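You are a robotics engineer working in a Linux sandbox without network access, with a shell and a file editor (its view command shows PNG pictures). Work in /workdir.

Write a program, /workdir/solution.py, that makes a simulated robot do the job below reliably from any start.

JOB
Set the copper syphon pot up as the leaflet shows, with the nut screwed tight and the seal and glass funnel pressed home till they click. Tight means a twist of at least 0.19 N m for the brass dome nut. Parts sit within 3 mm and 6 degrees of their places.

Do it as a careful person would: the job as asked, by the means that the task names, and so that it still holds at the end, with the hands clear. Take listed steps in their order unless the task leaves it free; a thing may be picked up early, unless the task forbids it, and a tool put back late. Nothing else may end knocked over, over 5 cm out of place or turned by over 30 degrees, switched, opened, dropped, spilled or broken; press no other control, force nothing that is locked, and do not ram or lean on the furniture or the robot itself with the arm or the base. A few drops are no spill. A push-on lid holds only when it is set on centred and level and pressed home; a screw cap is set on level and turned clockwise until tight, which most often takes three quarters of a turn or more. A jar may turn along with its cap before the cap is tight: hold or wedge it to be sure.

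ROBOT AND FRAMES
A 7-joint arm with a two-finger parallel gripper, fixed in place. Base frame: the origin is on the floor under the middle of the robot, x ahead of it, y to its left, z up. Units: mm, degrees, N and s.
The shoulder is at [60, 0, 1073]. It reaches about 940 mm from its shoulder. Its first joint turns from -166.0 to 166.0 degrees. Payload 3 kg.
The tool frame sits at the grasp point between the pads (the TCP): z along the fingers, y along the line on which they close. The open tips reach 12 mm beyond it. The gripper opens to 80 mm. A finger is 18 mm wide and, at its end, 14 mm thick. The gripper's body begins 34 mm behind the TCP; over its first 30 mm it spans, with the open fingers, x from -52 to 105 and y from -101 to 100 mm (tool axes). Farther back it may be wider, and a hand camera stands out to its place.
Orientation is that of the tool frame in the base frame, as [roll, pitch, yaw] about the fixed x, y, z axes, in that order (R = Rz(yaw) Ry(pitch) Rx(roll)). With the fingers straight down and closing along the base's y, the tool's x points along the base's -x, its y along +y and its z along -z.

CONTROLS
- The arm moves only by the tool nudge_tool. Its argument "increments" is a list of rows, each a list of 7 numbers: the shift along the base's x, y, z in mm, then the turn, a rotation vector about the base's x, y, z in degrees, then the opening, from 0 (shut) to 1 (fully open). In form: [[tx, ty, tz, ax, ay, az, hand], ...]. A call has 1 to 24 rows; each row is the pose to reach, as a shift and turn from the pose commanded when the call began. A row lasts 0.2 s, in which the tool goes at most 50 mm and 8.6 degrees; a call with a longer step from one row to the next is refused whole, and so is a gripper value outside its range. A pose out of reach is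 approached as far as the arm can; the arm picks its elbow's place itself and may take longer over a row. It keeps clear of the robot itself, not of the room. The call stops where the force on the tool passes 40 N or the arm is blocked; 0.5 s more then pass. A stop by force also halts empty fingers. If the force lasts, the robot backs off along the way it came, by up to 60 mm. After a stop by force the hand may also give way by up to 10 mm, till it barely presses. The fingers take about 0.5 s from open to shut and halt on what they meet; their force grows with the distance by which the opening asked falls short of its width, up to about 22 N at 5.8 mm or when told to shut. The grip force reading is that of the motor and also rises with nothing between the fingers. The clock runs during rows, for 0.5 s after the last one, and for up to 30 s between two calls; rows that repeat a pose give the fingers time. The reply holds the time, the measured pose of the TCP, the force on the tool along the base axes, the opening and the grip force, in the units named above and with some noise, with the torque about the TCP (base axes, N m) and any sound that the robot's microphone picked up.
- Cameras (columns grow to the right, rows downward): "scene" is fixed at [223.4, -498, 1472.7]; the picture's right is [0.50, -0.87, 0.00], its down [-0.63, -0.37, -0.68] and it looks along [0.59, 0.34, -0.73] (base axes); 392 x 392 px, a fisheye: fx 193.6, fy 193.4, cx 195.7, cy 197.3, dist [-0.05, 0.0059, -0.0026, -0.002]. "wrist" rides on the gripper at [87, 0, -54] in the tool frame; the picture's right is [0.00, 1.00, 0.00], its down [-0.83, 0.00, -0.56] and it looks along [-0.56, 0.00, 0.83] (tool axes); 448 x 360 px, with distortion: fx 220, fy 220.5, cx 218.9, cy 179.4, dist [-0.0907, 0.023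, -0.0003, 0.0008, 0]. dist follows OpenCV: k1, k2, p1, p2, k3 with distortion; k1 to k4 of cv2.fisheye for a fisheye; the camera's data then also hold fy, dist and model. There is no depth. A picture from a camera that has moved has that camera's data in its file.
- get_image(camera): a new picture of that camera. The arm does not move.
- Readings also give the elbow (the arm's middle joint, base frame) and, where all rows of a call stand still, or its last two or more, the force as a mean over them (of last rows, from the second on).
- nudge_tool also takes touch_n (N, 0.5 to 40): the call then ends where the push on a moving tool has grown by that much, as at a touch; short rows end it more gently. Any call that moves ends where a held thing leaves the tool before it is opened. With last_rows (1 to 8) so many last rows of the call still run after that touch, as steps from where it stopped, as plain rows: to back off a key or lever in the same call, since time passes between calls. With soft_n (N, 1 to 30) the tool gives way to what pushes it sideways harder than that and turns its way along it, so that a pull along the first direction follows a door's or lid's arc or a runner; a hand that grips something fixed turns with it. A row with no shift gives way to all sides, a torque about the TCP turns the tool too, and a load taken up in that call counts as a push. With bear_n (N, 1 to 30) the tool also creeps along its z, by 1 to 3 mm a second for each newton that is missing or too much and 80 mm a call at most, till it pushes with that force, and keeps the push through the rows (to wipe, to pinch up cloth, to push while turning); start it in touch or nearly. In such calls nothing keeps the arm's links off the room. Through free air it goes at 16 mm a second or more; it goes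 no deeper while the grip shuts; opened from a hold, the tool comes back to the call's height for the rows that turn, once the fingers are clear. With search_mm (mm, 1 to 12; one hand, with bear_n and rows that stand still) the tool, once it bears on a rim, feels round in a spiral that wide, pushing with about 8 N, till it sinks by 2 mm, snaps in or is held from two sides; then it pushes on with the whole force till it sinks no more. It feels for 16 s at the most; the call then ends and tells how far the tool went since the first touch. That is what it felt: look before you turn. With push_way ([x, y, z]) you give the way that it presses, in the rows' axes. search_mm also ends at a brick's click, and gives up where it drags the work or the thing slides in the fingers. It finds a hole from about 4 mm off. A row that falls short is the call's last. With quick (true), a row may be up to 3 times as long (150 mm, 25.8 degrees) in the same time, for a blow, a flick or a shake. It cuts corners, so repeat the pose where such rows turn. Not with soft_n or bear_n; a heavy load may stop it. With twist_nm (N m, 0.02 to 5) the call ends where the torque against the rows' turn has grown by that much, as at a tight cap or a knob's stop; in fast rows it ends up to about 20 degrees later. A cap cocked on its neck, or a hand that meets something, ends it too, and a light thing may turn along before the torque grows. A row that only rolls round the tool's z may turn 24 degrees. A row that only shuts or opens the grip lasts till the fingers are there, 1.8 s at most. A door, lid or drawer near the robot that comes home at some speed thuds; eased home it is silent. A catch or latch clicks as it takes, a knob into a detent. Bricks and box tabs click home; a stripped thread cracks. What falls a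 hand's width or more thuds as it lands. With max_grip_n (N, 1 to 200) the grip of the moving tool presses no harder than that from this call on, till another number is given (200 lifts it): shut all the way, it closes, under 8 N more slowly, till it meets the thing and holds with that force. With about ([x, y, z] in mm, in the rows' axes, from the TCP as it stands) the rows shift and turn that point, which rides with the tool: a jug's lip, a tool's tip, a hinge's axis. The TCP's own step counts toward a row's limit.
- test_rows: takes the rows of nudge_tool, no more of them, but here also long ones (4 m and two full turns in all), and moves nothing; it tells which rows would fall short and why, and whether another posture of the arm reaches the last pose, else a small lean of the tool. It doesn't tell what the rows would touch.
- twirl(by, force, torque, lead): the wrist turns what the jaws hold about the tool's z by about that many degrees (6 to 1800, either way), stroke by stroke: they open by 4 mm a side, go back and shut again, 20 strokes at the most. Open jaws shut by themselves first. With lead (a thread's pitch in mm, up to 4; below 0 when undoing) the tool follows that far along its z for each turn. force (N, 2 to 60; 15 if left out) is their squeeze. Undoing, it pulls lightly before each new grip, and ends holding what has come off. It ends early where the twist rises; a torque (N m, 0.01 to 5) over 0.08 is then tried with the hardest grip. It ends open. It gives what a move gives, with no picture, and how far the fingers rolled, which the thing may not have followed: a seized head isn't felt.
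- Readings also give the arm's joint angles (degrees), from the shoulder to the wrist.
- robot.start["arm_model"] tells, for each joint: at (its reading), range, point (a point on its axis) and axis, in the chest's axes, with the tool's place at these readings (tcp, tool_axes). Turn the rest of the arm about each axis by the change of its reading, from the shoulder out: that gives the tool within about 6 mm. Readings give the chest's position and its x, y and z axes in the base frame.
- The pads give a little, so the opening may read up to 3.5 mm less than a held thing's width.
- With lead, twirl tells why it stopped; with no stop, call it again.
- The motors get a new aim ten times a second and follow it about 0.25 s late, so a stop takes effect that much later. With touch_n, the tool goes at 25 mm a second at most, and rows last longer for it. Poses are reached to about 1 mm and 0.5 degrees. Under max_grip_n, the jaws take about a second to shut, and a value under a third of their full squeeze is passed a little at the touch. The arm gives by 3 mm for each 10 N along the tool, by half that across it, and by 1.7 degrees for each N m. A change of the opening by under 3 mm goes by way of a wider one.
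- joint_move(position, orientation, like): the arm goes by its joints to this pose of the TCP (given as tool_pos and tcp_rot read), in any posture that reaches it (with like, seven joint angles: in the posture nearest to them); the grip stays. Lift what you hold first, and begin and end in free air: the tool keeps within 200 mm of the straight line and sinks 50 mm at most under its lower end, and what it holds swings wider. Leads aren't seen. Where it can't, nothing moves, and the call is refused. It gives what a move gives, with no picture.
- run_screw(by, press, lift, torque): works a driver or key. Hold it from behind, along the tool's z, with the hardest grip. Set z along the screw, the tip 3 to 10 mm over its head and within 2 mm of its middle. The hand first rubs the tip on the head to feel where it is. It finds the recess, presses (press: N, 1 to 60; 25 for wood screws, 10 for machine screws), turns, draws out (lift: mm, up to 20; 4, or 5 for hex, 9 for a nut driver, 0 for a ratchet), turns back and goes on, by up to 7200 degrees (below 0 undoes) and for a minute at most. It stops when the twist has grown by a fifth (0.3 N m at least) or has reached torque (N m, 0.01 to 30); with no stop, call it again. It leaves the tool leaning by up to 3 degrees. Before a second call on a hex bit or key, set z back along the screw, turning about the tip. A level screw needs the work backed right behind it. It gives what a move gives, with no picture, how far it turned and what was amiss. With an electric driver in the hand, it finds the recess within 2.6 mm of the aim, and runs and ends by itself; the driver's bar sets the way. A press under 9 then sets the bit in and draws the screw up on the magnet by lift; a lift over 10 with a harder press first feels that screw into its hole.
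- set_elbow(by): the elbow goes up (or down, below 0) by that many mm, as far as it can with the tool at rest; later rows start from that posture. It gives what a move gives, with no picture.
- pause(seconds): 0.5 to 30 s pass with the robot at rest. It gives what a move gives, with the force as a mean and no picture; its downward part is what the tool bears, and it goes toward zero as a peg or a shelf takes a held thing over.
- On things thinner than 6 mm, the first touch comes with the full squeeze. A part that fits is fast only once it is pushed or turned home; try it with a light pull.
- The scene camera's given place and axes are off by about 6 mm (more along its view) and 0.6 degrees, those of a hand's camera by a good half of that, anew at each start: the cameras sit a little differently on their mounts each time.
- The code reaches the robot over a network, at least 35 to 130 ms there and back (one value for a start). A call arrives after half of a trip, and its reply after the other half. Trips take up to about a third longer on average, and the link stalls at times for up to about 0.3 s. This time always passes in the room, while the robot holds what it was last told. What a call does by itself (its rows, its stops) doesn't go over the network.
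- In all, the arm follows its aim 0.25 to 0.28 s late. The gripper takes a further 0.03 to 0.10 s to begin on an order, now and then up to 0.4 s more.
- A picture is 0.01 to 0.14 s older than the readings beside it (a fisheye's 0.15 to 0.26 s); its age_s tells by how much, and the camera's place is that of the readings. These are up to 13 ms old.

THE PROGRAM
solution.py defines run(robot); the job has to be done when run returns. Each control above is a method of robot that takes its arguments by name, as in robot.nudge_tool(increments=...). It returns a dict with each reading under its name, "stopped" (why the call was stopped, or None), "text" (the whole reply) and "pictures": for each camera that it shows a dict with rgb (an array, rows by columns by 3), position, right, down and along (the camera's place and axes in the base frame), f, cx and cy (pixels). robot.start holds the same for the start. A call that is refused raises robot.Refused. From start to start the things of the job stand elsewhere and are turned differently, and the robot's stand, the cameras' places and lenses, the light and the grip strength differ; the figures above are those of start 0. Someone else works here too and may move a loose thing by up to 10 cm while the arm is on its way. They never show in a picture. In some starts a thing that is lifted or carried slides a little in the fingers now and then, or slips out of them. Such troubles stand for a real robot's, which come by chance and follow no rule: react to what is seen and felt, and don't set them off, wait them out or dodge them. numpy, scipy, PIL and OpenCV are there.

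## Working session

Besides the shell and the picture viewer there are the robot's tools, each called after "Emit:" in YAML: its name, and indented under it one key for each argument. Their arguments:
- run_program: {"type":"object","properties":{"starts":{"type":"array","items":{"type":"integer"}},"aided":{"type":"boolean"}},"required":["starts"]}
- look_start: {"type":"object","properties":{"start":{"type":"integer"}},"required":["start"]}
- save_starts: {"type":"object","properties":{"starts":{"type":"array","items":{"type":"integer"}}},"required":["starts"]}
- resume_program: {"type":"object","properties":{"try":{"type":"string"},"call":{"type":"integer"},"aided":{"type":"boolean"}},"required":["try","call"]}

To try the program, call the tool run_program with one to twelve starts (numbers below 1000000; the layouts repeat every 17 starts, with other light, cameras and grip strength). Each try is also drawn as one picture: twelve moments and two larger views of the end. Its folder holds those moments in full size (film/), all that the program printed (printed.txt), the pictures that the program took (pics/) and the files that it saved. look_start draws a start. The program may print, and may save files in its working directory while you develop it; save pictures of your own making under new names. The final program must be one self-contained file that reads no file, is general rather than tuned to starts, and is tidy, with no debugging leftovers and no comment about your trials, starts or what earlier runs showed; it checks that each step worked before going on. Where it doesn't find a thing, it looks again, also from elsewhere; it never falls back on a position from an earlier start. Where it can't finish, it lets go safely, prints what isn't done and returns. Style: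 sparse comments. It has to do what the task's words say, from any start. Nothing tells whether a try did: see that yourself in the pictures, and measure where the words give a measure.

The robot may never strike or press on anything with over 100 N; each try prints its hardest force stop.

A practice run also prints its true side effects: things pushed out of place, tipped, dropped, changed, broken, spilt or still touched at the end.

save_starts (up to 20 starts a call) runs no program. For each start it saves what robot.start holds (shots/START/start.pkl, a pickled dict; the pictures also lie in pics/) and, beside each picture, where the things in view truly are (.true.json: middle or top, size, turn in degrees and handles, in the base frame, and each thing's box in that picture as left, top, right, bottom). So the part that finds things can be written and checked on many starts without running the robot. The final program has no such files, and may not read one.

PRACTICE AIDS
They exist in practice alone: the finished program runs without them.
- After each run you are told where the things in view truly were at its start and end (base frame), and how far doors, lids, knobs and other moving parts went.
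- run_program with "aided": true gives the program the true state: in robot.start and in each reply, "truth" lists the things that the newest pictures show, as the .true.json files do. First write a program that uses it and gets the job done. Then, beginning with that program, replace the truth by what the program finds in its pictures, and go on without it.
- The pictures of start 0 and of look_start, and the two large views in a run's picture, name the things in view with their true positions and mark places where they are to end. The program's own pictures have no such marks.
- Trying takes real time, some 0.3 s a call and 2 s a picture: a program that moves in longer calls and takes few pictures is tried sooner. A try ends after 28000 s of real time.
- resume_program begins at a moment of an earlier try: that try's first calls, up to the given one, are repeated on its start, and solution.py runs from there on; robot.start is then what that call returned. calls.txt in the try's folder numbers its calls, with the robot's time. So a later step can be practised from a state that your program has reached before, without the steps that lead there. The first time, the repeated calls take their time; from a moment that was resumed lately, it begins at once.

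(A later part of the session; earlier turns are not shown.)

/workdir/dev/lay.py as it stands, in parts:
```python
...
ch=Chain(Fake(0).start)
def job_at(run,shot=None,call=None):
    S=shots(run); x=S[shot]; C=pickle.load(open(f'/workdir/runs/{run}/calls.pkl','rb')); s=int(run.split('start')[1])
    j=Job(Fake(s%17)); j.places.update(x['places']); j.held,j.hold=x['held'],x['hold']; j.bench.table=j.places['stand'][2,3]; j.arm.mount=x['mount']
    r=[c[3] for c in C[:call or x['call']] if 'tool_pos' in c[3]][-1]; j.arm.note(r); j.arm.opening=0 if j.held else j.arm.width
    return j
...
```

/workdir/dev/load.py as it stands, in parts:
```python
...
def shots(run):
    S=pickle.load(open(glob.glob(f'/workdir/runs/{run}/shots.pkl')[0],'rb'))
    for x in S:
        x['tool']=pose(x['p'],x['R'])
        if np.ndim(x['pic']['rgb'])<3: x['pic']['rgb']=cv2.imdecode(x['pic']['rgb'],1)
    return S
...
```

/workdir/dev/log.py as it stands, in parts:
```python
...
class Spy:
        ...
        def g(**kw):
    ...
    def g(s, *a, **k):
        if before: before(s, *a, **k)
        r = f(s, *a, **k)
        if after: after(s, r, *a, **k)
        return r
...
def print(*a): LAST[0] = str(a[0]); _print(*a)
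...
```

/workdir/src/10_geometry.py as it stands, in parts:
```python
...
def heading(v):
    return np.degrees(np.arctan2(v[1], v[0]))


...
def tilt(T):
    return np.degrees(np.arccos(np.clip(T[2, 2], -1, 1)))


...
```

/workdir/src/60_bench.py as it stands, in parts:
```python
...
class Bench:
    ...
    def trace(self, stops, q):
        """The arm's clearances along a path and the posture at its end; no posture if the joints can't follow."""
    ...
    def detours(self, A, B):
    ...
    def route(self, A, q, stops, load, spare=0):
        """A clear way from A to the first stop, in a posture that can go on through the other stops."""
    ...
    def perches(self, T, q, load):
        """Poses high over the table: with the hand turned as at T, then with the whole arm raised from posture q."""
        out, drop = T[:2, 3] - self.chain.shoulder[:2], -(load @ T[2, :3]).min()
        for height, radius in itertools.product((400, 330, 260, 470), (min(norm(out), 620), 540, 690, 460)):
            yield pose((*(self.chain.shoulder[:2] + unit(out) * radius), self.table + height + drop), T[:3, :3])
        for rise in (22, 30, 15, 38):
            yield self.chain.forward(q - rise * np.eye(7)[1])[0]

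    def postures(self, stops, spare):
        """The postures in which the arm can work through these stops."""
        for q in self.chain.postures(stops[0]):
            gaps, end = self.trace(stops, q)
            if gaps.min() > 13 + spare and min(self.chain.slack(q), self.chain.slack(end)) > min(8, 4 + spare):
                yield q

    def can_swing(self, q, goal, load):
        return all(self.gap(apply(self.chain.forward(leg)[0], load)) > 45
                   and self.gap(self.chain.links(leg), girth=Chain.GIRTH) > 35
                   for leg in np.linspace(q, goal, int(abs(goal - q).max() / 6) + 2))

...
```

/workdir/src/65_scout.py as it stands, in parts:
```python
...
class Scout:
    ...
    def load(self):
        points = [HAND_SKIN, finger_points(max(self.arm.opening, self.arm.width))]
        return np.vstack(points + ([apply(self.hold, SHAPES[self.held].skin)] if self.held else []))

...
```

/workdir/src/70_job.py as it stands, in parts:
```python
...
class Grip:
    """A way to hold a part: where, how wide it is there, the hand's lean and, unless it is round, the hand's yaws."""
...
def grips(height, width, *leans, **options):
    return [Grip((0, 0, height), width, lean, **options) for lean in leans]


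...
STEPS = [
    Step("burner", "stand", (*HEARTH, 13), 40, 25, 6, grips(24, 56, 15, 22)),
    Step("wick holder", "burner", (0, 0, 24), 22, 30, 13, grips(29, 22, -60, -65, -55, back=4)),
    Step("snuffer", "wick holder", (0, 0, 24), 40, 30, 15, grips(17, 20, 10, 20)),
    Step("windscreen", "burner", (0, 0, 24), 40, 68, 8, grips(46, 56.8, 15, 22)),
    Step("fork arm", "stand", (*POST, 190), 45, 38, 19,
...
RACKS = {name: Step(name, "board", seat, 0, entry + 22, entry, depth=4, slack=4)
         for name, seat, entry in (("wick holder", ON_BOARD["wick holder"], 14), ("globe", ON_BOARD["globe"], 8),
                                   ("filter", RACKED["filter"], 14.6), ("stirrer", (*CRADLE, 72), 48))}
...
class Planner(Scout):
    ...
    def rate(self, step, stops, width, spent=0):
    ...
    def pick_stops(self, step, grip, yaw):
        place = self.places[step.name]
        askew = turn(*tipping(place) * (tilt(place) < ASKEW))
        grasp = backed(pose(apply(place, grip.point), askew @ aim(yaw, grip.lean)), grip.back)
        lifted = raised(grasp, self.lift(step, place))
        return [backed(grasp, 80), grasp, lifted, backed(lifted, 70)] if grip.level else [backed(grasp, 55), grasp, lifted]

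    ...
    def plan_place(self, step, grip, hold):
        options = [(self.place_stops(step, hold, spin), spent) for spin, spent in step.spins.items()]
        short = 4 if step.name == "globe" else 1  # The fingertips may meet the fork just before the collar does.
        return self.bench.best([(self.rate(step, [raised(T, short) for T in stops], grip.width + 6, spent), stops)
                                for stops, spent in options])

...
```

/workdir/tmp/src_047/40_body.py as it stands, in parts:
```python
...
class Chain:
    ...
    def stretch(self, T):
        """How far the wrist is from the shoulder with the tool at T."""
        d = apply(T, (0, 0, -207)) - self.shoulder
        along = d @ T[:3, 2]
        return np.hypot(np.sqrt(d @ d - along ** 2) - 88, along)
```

Emit:
run_program:
  starts: [128,130,131,134,136,143,144,145]
  aided: true

```text
start 128: the program ran to its end; ended at 1983 s after 1167 calls; force stops 0; side effects: none; picture: runs/050_start128/film.png
truly, at the start (base frame, mm): copper spirit burner middle [637.0, 380.0, 769.0], turned -49.0 degrees; white wick holder middle [407.0, 717.0, 775.0], turned -21.0 degrees; steel snuffer middle [484.0, 326.0, 761.0], turned -65.0 degrees; steel windscreen middle [697.0, 260.0, 777.0], turned -61.0 degrees; copper fork arm middle [339.0, 606.0, 754.0], turned -58.0 degrees; collared glass globe middle [484.0, 711.0, 818.0], turned -21.0 degrees; white cloth filter middle [336.0, 751.0, 803.0], turned -21.0 degrees; copper syphon lid middle [753.0, 369.0, 764.0], turned -43.0 degrees; round handled stirrer middle [458.0, 772.0, 823.0], turned -21.0 degrees; brass dome nut middle [473.0, 423.0, 761.0], turned -62.0 degrees; red rubber seal middle [583.0, 295.0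, 760.0], turned -42.0 degrees; small glass funnel middle [402.0, 777.0, 877.0], turned -21.0 degrees; walnut syphon stand middle [535.0, 493.0, 854.0], turned -45.0 degrees; beech drying board middle [432.0, 744.0, 810.0], turned -21.0 degrees
truly, at the end (base frame, mm): copper spirit burner middle [547.0, 480.0, 782.0], turned 38.0 degrees; steel snuffer middle [547.0, 480.0, 822.0], turned 4.0 degrees; steel windscreen middle [547.0, 481.0, 814.0], turned 2.0 degrees; copper fork arm middle [524.0, 504.0, 944.0], turned -47.0 degrees; collared glass globe middle [548.0, 479.0, 905.0], turned -70.0 degrees; white cloth filter middle [403.0, 777.0, 903.0], turned -43.0 degrees; copper syphon lid middle [753.0, 369.0, 764.0], turned -43.0 degrees; round handled stirrer middle [458.0, 772.0, 823.0], turned -21.0 degrees; brass dome nut middle [494.0, 535.0, 960.0], turned -81.0 degrees; red rubber seal middle [548.0, 479.0, 960.0], turned -30.0 degrees; small glass funnel middle [548.0, 479.0, 977.0], turned -35.0 degrees; beech drying board middle [432.0, 744.0, 810.0], turned -21.0 degrees; flask cup middle [678.0, 835.0, 982.0], turned -45.0 degrees; walnut syphon stand middle [535.0, 493.0, 854.0], turned -45.0 degrees
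## burner ok [547.0, 480.0, 782.0] tilt 0 yaw 39.0
## wick holder ok [547.0, 480.0, 806.0] tilt 0 yaw -21.0
## snuffer ok [547.0, 479.0, 822.0] tilt 0 yaw 4.0
## windscreen ok [547.0, 480.0, 814.0] tilt 0 yaw 2.0
## fork arm ok [524.0, 504.0, 936.0] tilt 16 yaw -45.0
## nut ok [494.0, 535.0, 960.0] tilt 0 yaw -81.0
## globe ok [547.0, 479.0, 905.0] tilt 0 yaw -71.0
## seal ok [547.0, 479.0, 960.0] tilt 0 yaw -30.0
## funnel ok [548.0, 479.0, 977.0] tilt 0 yaw -35.0
filter: dropped
filter: it will not stand up
filter: it will not stand up
filter: it will not stand up
filter: it will not stand up
filter: it will not stand up
## filter FAILED [403.0, 777.0, 903.0] tilt 0 yaw -43.0

start 130: the program ran to its end; ended at 1103 s after 532 calls; force stops 0; side effects: none; picture: runs/050_start130/film.png
truly, at the start (base frame, mm): copper spirit burner middle [622.0, 384.0, 769.0], turned -39.0 degrees; steel snuffer middle [499.0, 363.0, 761.0], turned -68.0 degrees; steel windscreen middle [677.0, 272.0, 777.0], turned -12.0 degrees; copper fork arm middle [343.0, 530.0, 754.0], turned -43.0 degrees; collared glass globe middle [440.0, 674.0, 818.0], turned -26.0 degrees; white cloth filter middle [296.0, 726.0, 803.0], turned -26.0 degrees; copper syphon lid middle [742.0, 390.0, 764.0], turned -52.0 degrees; brass dome nut middle [444.0, 395.0, 761.0], turned -41.0 degrees; red rubber seal middle [590.0, 307.0, 760.0], turned -30.0 degrees; small glass funnel middle [364.0, 747.0, 877.0], turned -26.0 degrees
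truly, at the end (base frame, mm): copper spirit burner middle [548.0, 480.0, 782.0], turned 155.0 degrees; steel snuffer middle [548.0, 480.0, 822.0], turned -18.0 degrees; steel windscreen middle [548.0, 480.0, 814.0], turned 51.0 degrees; copper fork arm middle [524.0, 504.0, 944.0], turned -48.0 degrees; collared glass globe middle [547.0, 480.0, 905.0], turned -71.0 degrees; white cloth filter middle [547.0, 480.0, 1025.0], turned -123.0 degrees; copper syphon lid middle [547.0, 480.0, 1089.0], turned -52.0 degrees; round handled stirrer middle [609.0, 470.0, 838.0], turned -46.0 degrees; brass dome nut middle [495.0, 535.0, 960.0], turned -85.0 degrees; small glass funnel middle [547.0, 480.0, 977.0], turned -47.0 degrees; walnut syphon stand middle [535.0, 493.0, 854.0], turned -46.0 degrees; leaflet middle [867.0, 489.0, 883.0], turned -44.0 degrees; flask cup middle [678.0, 835.0, 982.0], turned -45.0 degrees; vacuum flask middle [678.0, 835.0, 876.0], turned -45.0 degrees; beech drying board middle [391.0, 711.0, 810.0], turned -26.0 degrees; sponge middle [933.0, 693.0, 766.0]
## burner ok [548.0, 480.0, 782.0] tilt 0 yaw 156.0
## wick holder ok [547.0, 481.0, 806.0] tilt 0 yaw -20.0
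## snuffer ok [548.0, 480.0, 822.0] tilt 0 yaw -17.0
## windscreen ok [548.0, 481.0, 814.0] tilt 0 yaw 52.0
## fork arm ok [524.0, 504.0, 936.0] tilt 16 yaw -45.0
## nut ok [495.0, 535.0, 960.0] tilt 0 yaw -85.0
## globe ok [547.0, 480.0, 905.0] tilt 0 yaw -71.0
## seal ok [547.0, 479.0, 960.0] tilt 0 yaw -18.0
## funnel ok [547.0, 480.0, 977.0] tilt 0 yaw -47.0
filter: dropped
## filter ok [547.0, 480.0, 1025.0] tilt 0 yaw -123.0
## lid ok [547.0, 480.0, 1089.0] tilt 0 yaw -52.0
stirrer: dropped
## stirrer ok [609.0, 470.0, 838.0] tilt 0 yaw -46.0

start 131: the program ran to its end; ended at 1264 s after 643 calls; force stops 0; side effects: none; picture: runs/050_start131/film.png
truly, at the start (base frame, mm): copper spirit burner middle [637.0, 379.0, 769.0], turned -44.0 degrees; steel snuffer middle [398.0, 413.0, 761.0], turned -39.0 degrees; steel windscreen middle [698.0, 267.0, 777.0], turned -71.0 degrees; copper fork arm middle [314.0, 582.0, 754.0], turned -46.0 degrees; collared glass globe middle [463.0, 656.0, 818.0], turned -40.0 degrees; white cloth filter middle [337.0, 742.0, 803.0], turned -40.0 degrees; copper syphon lid middle [753.0, 370.0, 764.0], turned -41.0 degrees; round handled stirrer middle [459.0, 723.0, 823.0], turned -40.0 degrees; brass dome nut middle [429.0, 464.0, 761.0], turned -64.0 degrees; red rubber seal middle [526.0, 324.0, 760.0], turned -68.0 degrees; small glass funnel middle [407.0, 745.0, 877.0], turned -40.0 degrees; walnut syphon stand middle [535.0, 493.0, 854.0], turned -45.0 degrees
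truly, at the end (base frame, mm): copper spirit burner middle [547.0, 481.0, 782.0], turned 33.0 degrees; steel snuffer middle [547.0, 480.0, 822.0], turned 25.0 degrees; steel windscreen middle [547.0, 482.0, 814.0], turned -8.0 degrees; copper fork arm middle [523.0, 504.0, 944.0], turned -46.0 degrees; collared glass globe middle [546.0, 481.0, 905.0], turned -69.0 degrees; white cloth filter middle [546.0, 481.0, 1025.0], turned 133.0 degrees; copper syphon lid middle [547.0, 481.0, 1089.0], turned -16.0 degrees; round handled stirrer middle [607.0, 471.0, 838.0], turned -45.0 degrees; brass dome nut middle [493.0, 535.0, 960.0], turned -71.0 degrees; red rubber seal middle [546.0, 481.0, 960.0], turned -54.0 degrees; small glass funnel middle [546.0, 481.0, 977.0], turned -60.0 degrees; walnut syphon stand middle [534.0, 494.0, 854.0], turned -45.0 degrees; leaflet middle [877.0, 496.0, 883.0], turned -49.0 degrees; beech drying board middle [426.0, 704.0, 810.0], turned -40.0 degrees; flask cup middle [678.0, 835.0, 982.0], turned -45.0 degrees; vacuum flask middle [678.0, 835.0, 876.0], turned -45.0 degrees
truly, parts that move: dial turns from 0 (shut) to 355 (open) degrees: 0 at the start, 0 to 0 on the way, 0 at the end
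## burner ok [547.0, 481.0, 782.0] tilt 0 yaw 33.0
## wick holder ok [548.0, 480.0, 806.0] tilt 0 yaw -33.0
## snuffer ok [549.0, 479.0, 822.0] tilt 0 yaw 24.0
## windscreen ok [549.0, 481.0, 814.0] tilt 0 yaw -8.0
## fork arm ok [524.0, 504.0, 936.0] tilt 16 yaw -45.0
## nut ok [493.0, 535.0, 960.0] tilt 0 yaw -71.0
globe: it slipped out of the fingers
## globe ok [546.0, 480.0, 905.0] tilt 0 yaw -69.0
## seal ok [546.0, 481.0, 960.0] tilt 0 yaw -55.0
## funnel ok [546.0, 480.0, 977.0] tilt 0 yaw -60.0
filter: dropped
## filter ok [546.0, 481.0, 1025.0] tilt 0 yaw 133.0
## lid ok [546.0, 481.0, 1089.0] tilt 0 yaw -16.0
stirrer: dropped
## stirrer ok [607.0, 471.0, 838.0] tilt 0 yaw -45.0

start 134: the program ran to its end; ended at 1820 s after 1105 calls; force stops 0; side effects: none; picture: runs/050_start134/film.png
truly, at the start (base frame, mm): copper spirit burner middle [638.0, 388.0, 769.0], turned -46.0 degrees; white wick holder middle [368.0, 719.0, 775.0], turned -30.0 degrees; steel snuffer middle [472.0, 361.0, 761.0], turned -77.0 degrees; steel windscreen middle [687.0, 272.0, 777.0], turned -16.0 degrees; copper fork arm middle [323.0, 590.0, 754.0], turned -42.0 degrees; collared glass globe middle [443.0, 700.0, 818.0], turned -30.0 degrees; white cloth filter middle [304.0, 763.0, 803.0], turned -30.0 degrees; copper syphon lid middle [757.0, 388.0, 764.0], turned -48.0 degrees; round handled stirrer middle [427.0, 765.0, 823.0], turned -30.0 degrees; brass dome nut middle [423.0, 445.0, 761.0], turned -82.0 degrees; red rubber seal middle [541.0, 315.0, 760.0], turned -55.0 degrees; small glass funnel middle [373.0, 778.0, 877.0], turned -30.0 degrees; walnut syphon stand middle [535.0, 493.0, 854.0], turned -45.0 degrees
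truly, at the end (base frame, mm): copper spirit burner middle [548.0, 481.0, 782.0], turned 39.0 degrees; steel snuffer middle [548.0, 481.0, 822.0], turned -14.0 degrees; steel windscreen middle [548.0, 480.0, 814.0], turned 47.0 degrees; copper fork arm middle [524.0, 504.0, 944.0], turned -48.0 degrees; collared glass globe middle [546.0, 480.0, 905.0], turned -72.0 degrees; white cloth filter middle [374.0, 779.0, 903.0], turned 155.0 degrees; copper syphon lid middle [757.0, 388.0, 764.0], turned -48.0 degrees; round handled stirrer middle [427.0, 765.0, 823.0], turned -30.0 degrees; brass dome nut middle [495.0, 536.0, 960.0], turned -109.0 degrees; red rubber seal middle [546.0, 480.0, 960.0], turned -42.0 degrees; small glass funnel middle [546.0, 480.0, 977.0], turned -60.0 degrees; beech drying board middle [397.0, 741.0, 810.0], turned -30.0 degrees
## burner ok [548.0, 481.0, 782.0] tilt 0 yaw 40.0
## wick holder ok [548.0, 481.0, 806.0] tilt 0 yaw -33.0
## snuffer ok [548.0, 481.0, 822.0] tilt 0 yaw -13.0
## windscreen ok [548.0, 480.0, 814.0] tilt 0 yaw 48.0
## fork arm ok [524.0, 504.0, 936.0] tilt 16 yaw -45.0
## nut ok [495.0, 536.0, 960.0] tilt 0 yaw -109.0
## globe ok [546.0, 480.0, 905.0] tilt 0 yaw -72.0
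## seal ok [546.0, 480.0, 960.0] tilt 0 yaw -43.0
## funnel ok [546.0, 480.0, 977.0] tilt 0 yaw -60.0
filter: dropped
filter: it will not stand up
filter: it will not stand up
filter: it will not stand up
filter: it will not stand up
filter: it will not stand up
## filter FAILED [374.0, 779.0, 903.0] tilt 0 yaw 155.0

start 136: the program ran to its end; ended at 835 s after 403 calls; force stops 0; side effects: vac filter is still touched; picture: runs/050_start136/film.png
truly, at the start (base frame, mm): copper spirit burner middle [637.0, 396.0, 769.0], turned -35.0 degrees; white wick holder middle [415.0, 712.0, 775.0], turned -25.0 degrees; steel snuffer middle [492.0, 338.0, 761.0], turned -68.0 degrees; steel windscreen middle [672.0, 263.0, 777.0], turned -36.0 degrees; copper fork arm middle [318.0, 610.0, 754.0], turned -32.0 degrees; collared glass globe middle [491.0, 700.0, 818.0], turned -25.0 degrees; white cloth filter middle [347.0, 750.0, 803.0], turned -25.0 degrees; copper syphon lid middle [757.0, 378.0, 764.0], turned -56.0 degrees; round handled stirrer middle [470.0, 763.0, 823.0], turned -25.0 degrees; brass dome nut middle [420.0, 578.0, 761.0], turned -54.0 degrees; red rubber seal middle [451.0, 400.0, 760.0], turned -37.0 degrees; small glass funnel middle [415.0, 771.0, 877.0], turned -25.0 degrees
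truly, at the end (base frame, mm): steel windscreen middle [547.0, 480.0, 814.0], turned 32.0 degrees; copper fork arm middle [523.0, 503.0, 944.0], turned -47.0 degrees; collared glass globe middle [546.0, 480.0, 905.0], turned -95.0 degrees; white cloth filter middle [373.0, 598.0, 1082.0], turned -58.0 degrees; copper syphon lid middle [757.0, 378.0, 764.0], turned -56.0 degrees; round handled stirrer middle [470.0, 763.0, 823.0], turned -25.0 degrees; brass dome nut middle [494.0, 535.0, 960.0], turned -47.0 degrees; small glass funnel middle [546.0, 480.0, 977.0], turned -44.0 degrees; beech drying board middle [442.0, 736.0, 810.0], turned -25.0 degrees; walnut syphon stand middle [534.0, 493.0, 854.0], turned -46.0 degrees; flask cup middle [679.0, 834.0, 982.0], turned -45.0 degrees; vacuum flask middle [679.0, 834.0, 876.0], turned -45.0 degrees
## burner ok [548.0, 480.0, 782.0] tilt 0 yaw 148.0
## wick holder ok [549.0, 479.0, 806.0] tilt 0 yaw -21.0
## snuffer ok [549.0, 479.0, 822.0] tilt 0 yaw -5.0
windscreen: it slipped out of the fingers
## windscreen ok [548.0, 479.0, 814.0] tilt 0 yaw 32.0
## fork arm ok [524.0, 504.0, 936.0] tilt 16 yaw -45.0
## nut ok [494.0, 535.0, 960.0] tilt 0 yaw -47.0
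## globe ok [546.0, 479.0, 905.0] tilt 0 yaw -95.0
## seal ok [546.0, 480.0, 960.0] tilt 0 yaw -35.0
## funnel ok [546.0, 480.0, 977.0] tilt 0 yaw -44.0
filter: dropped
filter: the robot refused a move: it found no way there; nothing moved
filter: no clear way
filter: the stand is not found
filter: no clear way
filter: the stand is not found
## filter FAILED [373.0, 597.0, 1082.0] tilt 98 yaw -58.0

start 143: the program ran to its end; ended at 1208 s after 588 calls; force stops 0; side effects: none; picture: runs/050_start143/film.png
truly, at the start (base frame, mm): copper spirit burner middle [646.0, 394.0, 769.0], turned -43.0 degrees; white wick holder middle [343.0, 713.0, 775.0], turned -38.0 degrees; steel snuffer middle [441.0, 369.0, 761.0], turned -9.0 degrees; steel windscreen middle [658.0, 264.0, 777.0], turned -52.0 degrees; copper fork arm middle [332.0, 564.0, 754.0], turned -42.0 degrees; collared glass globe middle [415.0, 685.0, 818.0], turned -38.0 degrees; white cloth filter middle [286.0, 766.0, 803.0], turned -38.0 degrees; copper syphon lid middle [782.0, 378.0, 764.0], turned -41.0 degrees; round handled stirrer middle [409.0, 751.0, 823.0], turned -38.0 degrees; brass dome nut middle [389.0, 468.0, 761.0], turned -17.0 degrees; red rubber seal middle [592.0, 340.0, 760.0], turned -49.0 degrees; small glass funnel middle [356.0, 772.0, 877.0], turned -38.0 degrees
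truly, at the end (base frame, mm): copper spirit burner middle [547.0, 480.0, 782.0], turned 43.0 degrees; steel snuffer middle [548.0, 482.0, 822.0], turned 30.0 degrees; steel windscreen middle [548.0, 481.0, 814.0], turned 11.0 degrees; copper fork arm middle [523.0, 503.0, 944.0], turned -47.0 degrees; collared glass globe middle [546.0, 480.0, 905.0], turned -71.0 degrees; white cloth filter middle [546.0, 480.0, 1025.0], turned -163.0 degrees; copper syphon lid middle [546.0, 480.0, 1089.0], turned -28.0 degrees; round handled stirrer middle [608.0, 469.0, 838.0], turned -46.0 degrees; brass dome nut middle [494.0, 535.0, 960.0], turned 30.0 degrees; red rubber seal middle [546.0, 480.0, 960.0], turned -59.0 degrees; small glass funnel middle [546.0, 480.0, 977.0], turned -59.0 degrees; walnut syphon stand middle [534.0, 493.0, 854.0], turned -46.0 degrees; leaflet middle [859.0, 528.0, 883.0], turned -45.0 degrees; flask cup middle [678.0, 835.0, 982.0], turned -45.0 degrees; vacuum flask middle [678.0, 835.0, 876.0], turned -45.0 degrees; beech drying board middle [374.0, 732.0, 810.0], turned -38.0 degrees
## burner ok [548.0, 480.0, 782.0] tilt 0 yaw 44.0
## wick holder ok [548.0, 481.0, 806.0] tilt 0 yaw -32.0
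## snuffer ok [549.0, 482.0, 822.0] tilt 0 yaw 30.0
## windscreen ok [549.0, 480.0, 814.0] tilt 0 yaw 11.0
## fork arm ok [523.0, 504.0, 936.0] tilt 16 yaw -45.0
## nut ok [494.0, 535.0, 960.0] tilt 0 yaw 30.0
## globe ok [545.0, 480.0, 905.0] tilt 0 yaw -71.0
## seal ok [545.0, 480.0, 960.0] tilt 0 yaw -60.0
## funnel ok [546.0, 480.0, 977.0] tilt 0 yaw -59.0
filter: dropped
## filter ok [546.0, 480.0, 1025.0] tilt 0 yaw -163.0
## lid ok [546.0, 480.0, 1089.0] tilt 0 yaw -28.0
stirrer: dropped
## stirrer ok [608.0, 469.0, 838.0] tilt 0 yaw -46.0

start 144: the program ran to its end; ended at 1223 s after 515 calls; force stops 0; side effects: vac filter is still touched; picture: runs/050_start144/film.png
truly, at the start (base frame, mm): copper spirit burner middle [636.0, 382.0, 769.0], turned -43.0 degrees; white wick holder middle [406.0, 698.0, 775.0], turned -36.0 degrees; steel snuffer middle [430.0, 434.0, 761.0], turned -40.0 degrees; steel windscreen middle [690.0, 311.0, 777.0], turned -24.0 degrees; copper fork arm middle [350.0, 621.0, 754.0], turned -36.0 degrees; collared glass globe middle [478.0, 672.0, 818.0], turned -36.0 degrees; white cloth filter middle [347.0, 749.0, 803.0], turned -36.0 degrees; copper syphon lid middle [747.0, 387.0, 764.0], turned -45.0 degrees; round handled stirrer middle [470.0, 738.0, 823.0], turned -36.0 degrees; brass dome nut middle [410.0, 545.0, 761.0], turned -50.0 degrees; red rubber seal middle [483.0, 375.0, 760.0], turned -40.0 degrees; small glass funnel middle [417.0, 757.0, 877.0], turned -36.0 degrees; walnut syphon stand middle [535.0, 493.0, 854.0], turned -45.0 degrees
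truly, at the end (base frame, mm): steel windscreen middle [547.0, 481.0, 814.0], turned 39.0 degrees; copper fork arm middle [523.0, 505.0, 944.0], turned -48.0 degrees; collared glass globe middle [546.0, 480.0, 905.0], turned -120.0 degrees; white cloth filter middle [461.0, 641.0, 819.0], turned -51.0 degrees; copper syphon lid middle [747.0, 387.0, 764.0], turned -45.0 degrees; round handled stirrer middle [470.0, 738.0, 823.0], turned -36.0 degrees; brass dome nut middle [494.0, 536.0, 960.0], turned -28.0 degrees; red rubber seal middle [546.0, 480.0, 960.0], turned -40.0 degrees; small glass funnel middle [546.0, 480.0, 977.0], turned -60.0 degrees; beech drying board middle [437.0, 717.0, 810.0], turned -36.0 degrees; walnut syphon stand middle [534.0, 494.0, 854.0], turned -47.0 degrees; vacuum flask middle [678.0, 835.0, 876.0], turned -45.0 degrees; flask cup middle [678.0, 835.0, 982.0], turned -45.0 degrees; leaflet middle [870.0, 498.0, 883.0], turned -43.0 degrees
## burner ok [548.0, 480.0, 782.0] tilt 0 yaw 128.0
## wick holder ok [549.0, 479.0, 806.0] tilt 0 yaw -23.0
## snuffer ok [548.0, 481.0, 822.0] tilt 0 yaw -1.0
## windscreen ok [549.0, 480.0, 814.0] tilt 0 yaw 40.0
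## fork arm ok [524.0, 504.0, 936.0] tilt 16 yaw -45.0
## nut ok [494.0, 536.0, 960.0] tilt 0 yaw -28.0
## globe ok [546.0, 481.0, 905.0] tilt 0 yaw -120.0
## seal ok [545.0, 480.0, 960.0] tilt 0 yaw -40.0
## funnel ok [546.0, 480.0, 977.0] tilt 0 yaw -60.0
filter: dropped
filter: no clear way
filter: no clear way
filter: the stand is not found
filter: no clear way
filter: no clear way
## filter FAILED [461.0, 641.0, 819.0] tilt 80 yaw -51.0

start 145: the program ran to its end; ended at 1112 s after 562 calls; force stops 0; side effects: none; picture: runs/050_start145/film.png
truly, at the start (base frame, mm): copper spirit burner middle [637.0, 380.0, 769.0], turned -49.0 degrees; white wick holder middle [407.0, 717.0, 775.0], turned -21.0 degrees; steel snuffer middle [484.0, 325.0, 761.0], turned -65.0 degrees; steel windscreen middle [697.0, 260.0, 777.0], turned -61.0 degrees; copper fork arm middle [339.0, 605.0, 754.0], turned -58.0 degrees; collared glass globe middle [484.0, 711.0, 818.0], turned -21.0 degrees; white cloth filter middle [336.0, 751.0, 803.0], turned -21.0 degrees; copper syphon lid middle [753.0, 369.0, 764.0], turned -43.0 degrees; round handled stirrer middle [458.0, 772.0, 823.0], turned -21.0 degrees; brass dome nut middle [473.0, 423.0, 761.0], turned -62.0 degrees; red rubber seal middle [583.0, 295.0, 760.0], turned -42.0 degrees; small glass funnel middle [402.0, 777.0, 877.0], turned -21.0 degrees
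truly, at the end (base frame, mm): steel windscreen middle [547.0, 480.0, 814.0], turned 2.0 degrees; copper fork arm middle [524.0, 504.0, 944.0], turned -47.0 degrees; collared glass globe middle [546.0, 480.0, 905.0], turned -71.0 degrees; white cloth filter middle [348.0, 582.0, 764.0], turned -21.0 degrees; copper syphon lid middle [753.0, 369.0, 764.0], turned -43.0 degrees; brass dome nut middle [495.0, 535.0, 960.0], turned 159.0 degrees; red rubber seal middle [546.0, 480.0, 960.0], turned -35.0 degrees; small glass funnel middle [546.0, 480.0, 977.0], turned -33.0 degrees; walnut syphon stand middle [535.0, 494.0, 854.0], turned -46.0 degrees; beech drying board middle [432.0, 744.0, 810.0], turned -21.0 degrees
truly, parts that move: dial turns from 0 (shut) to 355 (open) degrees: 0 at the start, 0 to 0 on the way, 0 at the end
burner: it slipped out of the fingers
## burner ok [548.0, 480.0, 782.0] tilt 0 yaw 37.0
## wick holder ok [547.0, 481.0, 806.0] tilt 0 yaw -33.0
## snuffer ok [547.0, 481.0, 822.0] tilt 0 yaw -1.0
## windscreen ok [547.0, 479.0, 814.0] tilt 0 yaw 2.0
## fork arm ok [524.0, 504.0, 936.0] tilt 16 yaw -45.0
## nut ok [495.0, 535.0, 960.0] tilt 0 yaw 159.0
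## globe ok [547.0, 480.0, 905.0] tilt 0 yaw -71.0
## seal ok [547.0, 481.0, 960.0] tilt 0 yaw -35.0
funnel: it slipped out of the fingers
## funnel ok [546.0, 480.0, 977.0] tilt 0 yaw -33.0
filter: dropped
filter: the robot refused a move: it found no way there; nothing moved
filter: the robot refused a move: it found no way there; nothing moved
filter: the robot refused a move: it found no way there; nothing moved
filter: the robot refused a move: it found no way there; nothing moved
filter: the robot refused a move: it found no way there; nothing moved
## filter FAILED [321.0, 624.0, 1147.0] tilt 34 yaw 129.0
```

```bash
cd /workdir; for r in 128 136 144 145; do echo "== $r"; awk '/## drop filter/{p=1} p' runs/050_start$r/log.txt | grep -v -E "shot|see |follow|SEEK|sight|found stand" | cut -c1-150 | head -24; done
```

```text
== 128
[348] ## drop filter [435.0, 619.5, 998.1]
[349]    nudge_tool {} [435.7, 619.7, 1095.7] F [-0.23, 0.18, 0.19] w 26.90  thud 
[350] == filter REGROUP filter: dropped t 764.90
[369] judge filter 81 0.50 t81 h47 [0,0,0]; 0.50 t81 h47 [0,0,0]; 0.50 t81 h47 [0,0,0]; 0.38 t86 h46 [2,1,-3]; 0.35 t86 h45 [0,0,-2]
[369] ## found filter err [-0.3, -0.4, 0.4] tilt 81.0/81 [458.0, 681.0, 774.0] tilt 81 yaw -44.0 h 46.53
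[369] == filter pick  t 801.60
[383] picked 3.60 lean 6 back 10 at 41.00 yaws (0,) yaw 46.61 q 0.55
[383] == filter set_down  t 828.60
[383] == filter rack [458.0, 681.0, 819.0] tilt 81 yaw -44.0
[385]    joint_move  [415.6, 516.8, 1168.0] F [0.1, 0.1, 0.2] w 3.60   
[386]    joint_move  [433.0, 521.7, 1177.2] F [0.2, -0.4, 0.0] w 3.60   
[387]    joint_move  [416.4, 544.2, 1183.0] F [0.5, 0.1, -0.6] w 3.60   
[388]    joint_move  [369.1, 566.3, 1164.3] F [-0.7, 0.3, -1.8] w 3.60   
[389]    joint_move  [307.7, 568.6, 1120.3] F [0.5, -0.6, -0.1] w 3.60   
[392] hold err [-1.1, -0.3, -0.1] tilt 0.2/0 [40.8, -0.0, 12.3] q 0.53 0.53 0.09 0.09 0.54 0.54 0.16 0.13
[394]    nudge_tool {'touch_n': 3} [394.0, 768.6, 895.8] F [0.1, 0.1, 0.2] w 3.60 stopped in row 15: the force on the tool changed by as much as was a
[394] depth -0.96 off [-1.1, -0.2]
[394] depth after -0.96
[398]    joint_move  [356.0, 573.7, 1169.6] F [0.2, -0.1, 0.1] w 41.60   
[399]    joint_move  [396.9, 554.7, 1186.3] F [0.0, -0.1, -0.3] w 41.60   
[400]    joint_move  [402.3, 537.9, 1173.8] F [0.4, 0.0, -0.8] w 41.60   
[401]    joint_move  [367.3, 541.4, 1156.0] F [-0.3, 0.4, 0.1] w 41.60   
[402]    joint_move  [302.2, 570.5, 1161.6] F [0.4, -0.8, -0.2] w 41.60   
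[408] ## found filter err [-0.2, 0.4, -0.1] tilt 0.0/0 [401.0, 777.0, 903.0] tilt 0 yaw -45.0 h 0.00
== 136
[362] ## drop filter [395.9, 683.8, 898.2]
[363]    nudge_tool {} [396.6, 684.2, 995.8] F [-0.1, 0.01, -0.35] w 27.60  thud 
[364] == filter REGROUP filter: dropped t 745.20
[383] judge filter 99 0.70 t99 h-115 [0,0,0]; 0.64 t99 h-115 [0,0,0]; 0.64 t99 h-115 [0,0,0]; 0.64 t99 h-115 [0,0,0]; 0.64 t99 h-115 [0,0,0]
[383] ## found filter err [0.3, 0.4, -0.3] tilt 99.0/99 [357.0, 591.0, 764.0] tilt 99 yaw -22.0 h -115.08
[383] == filter pick  t 783.20
[400] picked 3.60 lean -42 back 3.42 at 48.00 yaws (0,) yaw 244.87 q 0.47
[400] == filter set_down  t 824.10
[400] == filter rack [356.0, 592.0, 810.0] tilt 99 yaw -22.0
[402]    joint_move  [371.7, 595.0, 1083.6] F [-0.3, -1.1, 0.5] w 3.60   
[402] == filter REGROUP filter: the robot refused a move: it found no way there; nothing moved t 834.80
[402] == filter REGROUP filter: no clear way t 834.80
[402] == filter REGROUP filter: the stand is not found t 834.80
[402] == filter REGROUP filter: no clear way t 834.80
[402] ## FAILED filter
[402] real 1051.20 cpu 219.06
== 144
[351] ## drop filter [411.7, 611.9, 981.9]
[352]    nudge_tool {} [411.8, 613.3, 1078.0] F [0.04, -0.29, -0.02] w 27.10  thud 
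[353] == filter REGROUP filter: dropped t 735.00
[373] judge filter 79 0.54 t80 h32 [-1,0,2]; 0.54 t80 h32 [-1,0,1]; 0.53 t80 h32 [0,-1,1]; 0.39 t86 h29 [0,-3,-3]; 0.33 t97 h23 [0,-3,-2]
[373] ## found filter err [-0.7, -0.4, 1.6] tilt 79.8/79 [463.0, 641.0, 774.0] tilt 79 yaw -49.0 h 32.50
[373] == filter pick  t 778.70
[375]    joint_move  [397.7, 485.4, 1172.7] F [0.4, 0.1, -0.2] w 15.10   
[376]    joint_move  [446.7, 510.1, 1176.4] F [0.6, -0.8, 0.9] w 15.10   
[377]    joint_move  [488.3, 535.2, 1179.1] F [0.0, -0.1, -0.4] w 15.10   
[378]    joint_move  [513.9, 567.0, 1188.8] F [0.1, 0.4, -0.5] w 15.10   
[379]    joint_move  [513.2, 610.1, 1208.0] F [-1.4, 0.5, 0.4] w 15.10   
[380]    joint_move  [477.9, 667.6, 1231.1] F [0.2, -0.7, -0.8] w 15.10   
[392] picked 3.70 lean 6 back 8 at 55.00 yaws (180,) yaw 212.68 q 0.34
[392] == filter set_down  t 828.70
[392] == filter rack [462.0, 641.0, 819.0] tilt 80 yaw -49.0
[392] == filter REGROUP filter: no clear way t 828.70
[398]    nudge_tool {'touch_n': 3} [468.5, 645.5, 785.2] F [0.6, 0.2, -0.1] w 3.70 stopped in row 24: the force on the tool changed by as much as was 
[402]    joint_move  [522.4, 584.8, 1216.7] F [0.0, 0.4, -0.2] w 11.80   
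[403]    joint_move  [518.6, 514.7, 1196.3] F [0.8, -0.3, 0.5] w 11.80   
[404]    joint_move  [485.2, 458.5, 1178.4] F [-0.5, -0.1, 0.0] w 11.80   
[405]    joint_move  [437.9, 405.6, 1161.7] F [0.4, 0.1, 0.5] w 11.80   
[424] judge filter 80 0.52 t80 h32 [0,0,1]; 0.52 t80 h32 [0,0,1]; 0.50 t80 h32 [0,0,1]; 0.39 t86 h29 [2,-1,-3]; 0.33 t99 h23 [0,-2,-3]
[424] ## found filter err [-0.2, 0.3, 1.5] tilt 80.3/80 [461.0, 641.0, 774.0] tilt 80 yaw -50.0 h 32.08
[424] == filter pick  t 937.20
== 145
[415] ## drop filter [388.0, 684.4, 899.2]
[416]    nudge_tool {} [388.2, 685.2, 994.4] F [0.04, 0.04, -0.11] w 26.70  thud 
[417] == filter REGROUP filter: dropped t 820.50
[436] judge filter 99 0.60 t99 h-111 [0,0,0]; 0.60 t100 h-111 [0,0,1]; 0.60 t100 h-111 [0,0,1]; 0.60 t99 h-111 [0,0,1]; 0.60 t100 h-111 [0,0,1]
[436] ## found filter err [0.4, -0.0, -0.3] tilt 99.0/99 [349.0, 584.0, 764.0] tilt 99 yaw -20.0 h -111.01
[436] == filter pick  t 858.10
[455] picked 3.40 lean -42 back 3.42 at 48.00 yaws (0,) yaw 248.97 q 0.49
[455] == filter set_down  t 900.80
[455] == filter rack [349.0, 585.0, 808.0] tilt 99 yaw -20.0
[457]    joint_move  [321.6, 641.2, 1099.6] F [-0.5, -1.0, 0.4] w 3.40   
[458]    joint_move  [273.9, 665.0, 1130.5] F [-0.5, -0.8, 0.0] w 3.40   
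[459]    joint_move  [270.1, 666.3, 1168.4] F [-0.6, 0.0, -0.4] w 3.40   
[460]    joint_move  [294.1, 632.7, 1180.3] F [0.7, 1.0, 0.5] w 3.40   
[460] == filter REGROUP filter: the robot refused a move: it found no way there; nothing moved t 917.00
[461] == filter REGROUP filter: the robot refused a move: it found no way there; nothing moved t 919.20
[465]    joint_move  [372.8, 509.6, 1139.5] F [-0.3, 0.4, -0.1] w 3.40   
[466]    joint_move  [405.2, 353.2, 1186.2] F [-0.4, 0.0, 0.1] w 3.40   
[473] == filter set_down  t 937.40
[473] == filter rack [587.0, 339.0, 1115.0] tilt 65 yaw -60.0
[475]    joint_move  [486.5, 506.9, 1180.7] F [0.1, 0.4, 0.0] w 3.60   
[476]    joint_move  [390.5, 581.8, 1176.3] F [0.0, 0.0, 0.1] w 3.60   
[476] == filter REGROUP filter: the robot refused a move: it found no way there; nothing moved t 943.60
[478]    joint_move  [373.9, 563.2, 1156.0] F [0.1, 0.5, 0.2] w 3.60   
[479]    joint_move  [372.6, 587.0, 1114.0] F [-0.6, 0.2, -0.2] w 3.60   
```

```bash
cd /workdir && cat > tmp/a.py <<'E'
exec(open('/workdir/dev/lay.py').read())
for run in ('050_start136','050_start145'):
    C=pickle.load(open(f'runs/{run}/calls.pkl','rb')); print(run)
    for i,c in enumerate(C):
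        if c[0]=='joint_move' and c[1].startswith('filter'):
            if C[i-1][0]!='joint_move': print('  from',np.array([x for x in C[:i] if 'tool_pos' in x[3]][-1][3]['joint angles']).round())
            print(i,np.round(c[2]['like']),np.round(c[3]['joint angles']))
print(ch.range.T)
for run in ('050_start128','050_start134'):
    S=shots(run); i=[k for k,x in enumerate(S) if x['name']=='filter pick' and x['places'].get('filter',np.eye(4))[2,3]>850][0]
    j=job_at(run,i); st=STEPS[9]; g=st.grips[0]; print(run,j.places['filter'][:3,3],tilt(j.places['filter']))
    out=heading(j.places['filter'][:2,3]-ch.shoulder[:2])
    for off in (0,30,90,180):
        s=j.pick_stops(st,g,out+off); print(off,[round(ch.stretch(T)) for T in s],j.rate(st,s,g.wide))
E
python3 tmp/a.py; grep -n -i -B1 -A1 "refus" runs/050_start136/calls.txt | cut -c1-400 | head
```

```text
050_start136
  from [  28.   24.   31.  104. -135.    9.  -68.]
401 [  16.   17.   42.  111. -117.    2.  -23.] [  16.   17.   42.  111. -117.    2.  -23.]
050_start145
  from [  18.   18.   42.  107. -138.   10.  -74.]
456 [ 35.  14.  28. 111. -96.   6. -71.] [ 35.  14.  28. 111. -96.   6. -71.]
457 [ 53.  11.  14. 115. -55.   1. -68.] [ 53.  11.  14. 115. -56.   1. -68.]
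458 [ 70.   7.   0. 120. -14.  -4. -65.] [ 68.   7.   2. 119. -17.  -3. -62.]
459 [ 88.   4. -14. 124.  27.  -9. -62.] [ 88.   4. -14. 124.  23.  -9. -58.]
  from [ 79.  -1.  -8. 139.   6. -18. -43.]
464 [ 62.  -7.  -4. 127.   3.  30. -50.] [ 64.  -7.  -6. 127.   3.  30. -50.]
465 [ 46. -12.  -0. 115.  -0.  77. -57.] [ 45. -12.   1. 115.   0.  77. -57.]
  from [  36.    4.   -3.  100.    0.   66. -180.]
474 [  59.    3.  -11.  109.   23.   40. -140.] [  54.    3.   -6.  109.   23.   40. -140.]
475 [  82.    2.  -19.  119.   46.   13. -100.] [ 61.   1.   2. 119.  44.  13. -98.]
  from [ 60.  -8.   2. 127.  42.  14. -96.]
477 [ 69.  -1.  -5. 123.  65.  14. -57.] [ 58.  -1.   6. 123.  65.  14. -57.]
478 [ 77.   6. -13. 118.  88.  14. -18.] [ 71.   6.  -6. 118.  87.  13. -17.]
479 [ 86.  13. -20. 113. 111.  14.  21.] [ 81.  12. -15. 113. 110.  13.  21.]
480 [ 95.  20. -27. 108. 134.  14.  61.] [ 91.  19. -24. 108. 134.  13.  59.]
  from [ 94.  16. -27. 115. 141.  15.  51.]
491 [ 78.  10. -18. 112.  94.  35.  36.] [ 79.  10. -19. 112.  94.  35.  36.]
492 [ 63.   4.  -9. 109.  47.  55.  20.] [ 67.   4. -13. 109.  47.  55.  20.]
493 [ 47.  -1.  -0. 107.  -0.  75.   4.] [ 62.  -2. -15. 107.   0.  75.   4.]
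  from [ 40.  12.  26.  92.  -5.  78. -93.]
513 [ 58.  15.   8.  98.  31.  64. -53.] [ 56.  15.  11.  98.  30.  64. -52.]
514 [ 76.  17. -10. 105.  66.  50. -13.] [ 73.  17.  -6. 105.  65.  50. -12.]
515 [ 95.  20. -27. 111. 102.  37.  27.] [ 92.  20. -24. 111. 102.  36.  27.]
516 [113.  23. -45. 118. 137.  23.  67.] [112.  23. -45. 118. 137.  22.  67.]
  from [108.  25. -41. 110. 133.  19.  72.]
530 [102.  17. -33. 117. 109.   9.  31.] [ 99.  16. -29. 117. 108.   7.  30.]
  from [ 98.  14. -46.  88.  10.  82.  68.]
539 [ 92.   9. -32. 103.  25.  50.  30.] [ 90.   9. -30. 103.  24.  50.  31.]
540 [ 86.   4. -18. 117.  39.  19.  -7.] [ 90.   4. -22. 117.  40.  19.  -8.]
  from [ 89.  -8. -21. 126.  26.  21.   3.]
542 [ 71.  -1.  -5. 121. -14.  19. -17.] [ 84.  -1. -18. 121. -15.  19. -17.]
543 [ 52.   6.  12. 117. -54.  18. -38.] [ 54.   6.  10. 117. -54.  17. -38.]
544 [ 34.  13.  28. 113. -94.  16. -58.] [ 35.  12.  27. 113. -93.  16. -59.]
545 [  16.   20.   44.  109. -134.   14.  -79.] [  17.   19.   43.  108. -134.   14.  -78.]
[[-164.  -99. -164.    6. -164.  -33. -209.]
 [ 164.   99.  164.  174.  164.  179.  119.]]
050_start128 [400.79 777.4  855.4 ] 1.7075472925031877e-06
0 [718, 723, 728] -99.0
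30 [725, 728, 734] -99.0
90 [775, 766, 772] -99.0
180 [832, 812, 819] -99.0
050_start134 [372.87 776.56 855.4 ] 2.091309789151873e-06
0 [706, 711, 716] -99.0
30 [714, 717, 722] -99.0
90 [763, 755, 761] -99.0
180 [820, 800, 807] -99.0
```

```bash
cd /workdir && cat > tmp/a.py <<'E'
exec(open('/workdir/dev/lay.py').read())
lo={}
for run in [r[5:] for r in sorted(glob.glob('runs/045_*'))]:
    for c in pickle.load(open(f'runs/{run}/calls.pkl','rb')):
        if 'joint angles' in c[3]: k=c[1]+(' J' if c[0]=='joint_move' else ''); lo[k]=min(lo.get(k,999),c[3]['joint angles'][5])
print({k:round(v) for k,v in lo.items() if v<30})
for run,call in (('050_start144',392),('050_start136',400),('050_start145',455)):
    S=shots(run); i=[k for k,x in enumerate(S) if x['call']<=call][-1]
    j=job_at(run,i,call); g=Grip((0,0,55),4,6); stops=j.plan_place(RACKS['filter'],g,j.hold)[1]
    b,load,A,q=j.bench,j.load(),j.arm.tool,j.arm.joints
    print(run,'from',A[:3,3].round(),q.round(),'to',stops[0][:3,3].round(),stops[0][:3,2].round(2),stops[0][:3,0].round(2))
    print(' ups',[None if w is None else b.trace([A,*w],q)[1].round() for w in (b.route(A,q,[T],load) for T in b.perches(A,q,load))][:20:3])
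    for goal in b.postures(stops,3):
        print(' goal',goal.round(),[None if h is None else round(h[5]) for h in (b.trace([stops[0],T],goal)[1] for T in b.perches(stops[0],goal,load))])
E
python3 tmp/a.py
```

```text
{'burner pick': 10, 'burner place': 21, 'wick holder pick': 20, 'wick holder place': 8, 'wick holder place J': 10, 'snuffer pick': 8, 'snuffer pick J': 25, 'windscreen pick': 11, 'windscreen place': 26, 'fork arm pick': 29, 'nut pick': 21, 'seal pick': 24, 'funnel place': 24, 'stirrer pick': 7, 'wick holder pick J': 12, 'stirrer REGROUP': 7}
050_start144 from [469. 646. 830.] [  77.   69.  -40.   54.   42.   75. -170.] to [412. 751. 950.] [ 0.67  0.69 -0.28] [0.2  0.2  0.96]
 ups [None, None, None, None, None, None, None]
 goal [  64.   46.    2.   81. -135.   27.  -38.] [18, 18, 18, 14, 24, 24, 22, 21, 30, 32, 28, 31, 16, 15, 16, 13, 27, 27, 27, 27]
 goal [  68.   46.   -4.   80. -133.   25.  -35.] [19, 20, 17, 18, 24, 25, 21, 24, 30, 33, 27, 33, 17, 18, 16, 17, 25, 25, 25, 25]
 goal [  81.   48.  -22.   78. -131.   19.  -26.] [22, 27, 16, 29, 25, 31, 19, 33, 30, 36, 24, 39, 22, 27, 15, 30, 18, 18, 18, 18]
 goal [  85.   50.  -27.   77. -130.   16.  -22.] [24, 30, 15, 33, 26, 33, 18, 36, 30, 37, 22, 41, 24, 31, 15, 34, 16, 16, 16, 16]
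 goal [  46.   49.   27.   83. -140.   35.  -49.] [15, 9, 19, None, 22, 18, 25, 12, 31, 28, 32, 24, 10, None, 16, None, 36, 36, 36, 36]
 goal [  91.   53.  -37.   75. -129.   12.  -16.] [29, 37, 10, 41, 28, 38, 14, 42, 29, 40, 19, 46, 32, 39, None, 42, 11, 11, 11, 11]
 goal [  35.   54.   42.   85. -144.   41.  -57.] [11, None, 21, None, 20, 12, 28, 7, 32, 24, 36, 19, None, None, 17, None, 42, 42, 42, 42]
050_start136 from [355. 590. 812.] [  32.   44.   27.  104. -137.    8.  -65.] to [414. 768. 941.] [ 0.1   0.83 -0.54] [-0.07 -0.54 -0.84]
 ups [None, None, None, None, None, None, array([  30.,   30.,   29.,  104., -136.,    9.,  -67.])]
 goal [ 70.  51.  -3.  73.  92.  14. -98.] [13, 15, 16, 20, 11, 11, 12, 11, 12, 13, 12, 12, 19, 21, 21, 28, 13, 13, 14, 13]
 goal [ 86.  54. -28.  74. 106.  25. -95.] [10, None, 17, None, 9, None, 16, None, 14, 8, 18, None, 16, 17, 21, None, 25, 26, 25, 25]
 goal [ 95.  59. -44.  75. 115.  32. -91.] [None, None, 21, None, None, None, 22, None, 15, None, 25, None, 14, None, 23, None, 34, 34, 34, 35]
050_start145 from [348. 582. 811.] [  26.   46.   33.  106. -140.    9.  -70.] to [401. 773. 942.] [ 0.39  0.74 -0.54] [-0.25 -0.48 -0.84]
 ups [None, None, None, None, None, None, array([  24.,   32.,   36.,  106., -138.,   10.,  -72.])]
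 goal [ 73.  52.  -6.  84.  10. -13.  -2.] [None, None, None, None, -13, -15, -9, -11, -23, -27, -18, None, None, None, None, None, -13, -13, -13, -13]
 goal [ 72.  52.  -5.  84.  16. -13.  -8.] [None, None, None, None, -13, -15, -9, -11, -23, -27, -19, None, None, None, None, None, -13, -13, -13, -13]
 goal [ 73.  52. -10.  85.  -2. -13.  11.] [None, None, None, -30, -13, -18, -9, -13, -23, -27, -18, None, None, None, None, None, -13, -13, -13, -13]
 goal [ 74.  53. -13.  84. -12. -13.  23.] [None, None, None, None, None, -22, -9, -23, -23, -28, -18, None, None, None, None, None, -13, -13, -13, -13]
 goal [ 74.  53. -14.  84. -17. -13.  27.] [None, None, None, None, None, -24, -9, -27, -23, -28, -18, None, None, None, None, None, -13, -13, -13, -13]
 goal [  36.   60.   40.   73. -111.   15.   81.] [None, None, 8, None, None, None, None, None, None, None, 8, None, None, None, 16, None, 17, 17, 16, 17]
```

```bash
cd /workdir && cat > tmp/a.py <<'E'
exec(open('/workdir/dev/lay.py').read())
for run,call in (('050_start144',392),):
    S=shots(run); i=[k for k,x in enumerate(S) if x['call']<=call][-1]
    j=job_at(run,i,call); g=Grip((0,0,55),4,6); stops=j.plan_place(RACKS['filter'],g,j.hold)[1]
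    b,load,A,q=j.bench,j.load(),j.arm.tool,j.arm.joints
    ups=[]
    for T in b.perches(A,q,load):
        w=b.route(A,q,[T],load); u=None if w is None else b.trace([A,*w],q)[1]
        print(T[:3,3].round(),round(ch.stretch(T)),len(b.detours(A,T)),None if u is None else u.round())
        if u is not None: ups.append(u)
    print(ch.stretch(A))
    for goal in list(b.postures(stops,3))[:2]:
        for T in b.perches(stops[0],goal,load):
            h=b.trace([stops[0],T],goal)[1]
            if h is not None: print(h.round(),[b.can_swing(u,h,load) for u in ups[:4]],b.route(T,h,stops,load,0) is not None)
E
python3 tmp/a.py | head -44
```

```text
[ 392.  523. 1183.] 640 37 None
[ 349.  456. 1183.] 573 41 None
[ 429.  583. 1183.] 701 30 None
[ 306.  388. 1183.] 509 43 None
[ 392.  523. 1113.] 608 53 None
[ 349.  456. 1113.] 536 56 None
[ 429.  583. 1113.] 672 45 None
[ 306.  388. 1113.] 467 58 None
[ 392.  523. 1043.] 582 61 None
[ 349.  456. 1043.] 507 64 None
[ 429.  583. 1043.] 649 54 None
[ 306.  388. 1043.] 433 64 None
[ 392.  523. 1253.] 678 25 None
[ 349.  456. 1253.] 615 29 None
[ 429.  583. 1253.] 736 0 None
[ 306.  388. 1253.] 556 31 None
[ 478.  683. 1117.] 697 38 None
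[ 475.  670. 1222.] 697 26 None
[ 478.  683. 1024.] 697 52 None
[ 469.  642. 1324.] 697 16 None
696.7909378539346
[  64.   -8.   -1.  123. -116.   18.  -58.] [] True
[  62.  -22.    1.  137. -116.   18.  -57.] [] True
[  65.    4.   -2.  110. -112.   18.  -62.] [] True
[  58.  -38.    3.  150. -111.   14.  -62.] [] True
[  65.   -4.    0.  126. -129.   24.  -42.] [] True
[  64.  -17.    1.  141. -130.   24.  -41.] [] True
[  65.    8.   -0.  113. -126.   22.  -46.] [] True
[  62.  -33.    3.  154. -128.   21.  -43.] [] True
[  65.    2.    1.  129. -138.   30.  -31.] [] True
[  65.  -11.    2.  144. -139.   32.  -29.] [] True
[  65.   13.    1.  115. -135.   28.  -35.] [] True
[  65.  -26.    3.  158. -138.   31.  -30.] [] True
[ 64. -11.  -2. 120. -98.  16. -77.] [] True
[ 62. -26.  -0. 134. -96.  15. -79.] [] True
[ 65.   1.  -2. 107. -94.  16. -81.] [] True
[ 58. -41.   1. 148. -87.  13. -88.] [] True
[  64.   24.    2.   81. -135.   27.  -38.] [] True
[  64.   16.    2.   81. -135.   27.  -38.] [] True
[  64.   31.    2.   81. -135.   27.  -38.] [] True
[  64.    8.    2.   81. -135.   27.  -38.] [] True
[  72.   -8.   -8.  123. -116.   19.  -59.] [] True
[  69.  -22.   -5.  138. -116.   20.  -59.] [] True
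[  72.    4.   -9.  110. -112.   17.  -62.] [] True
```

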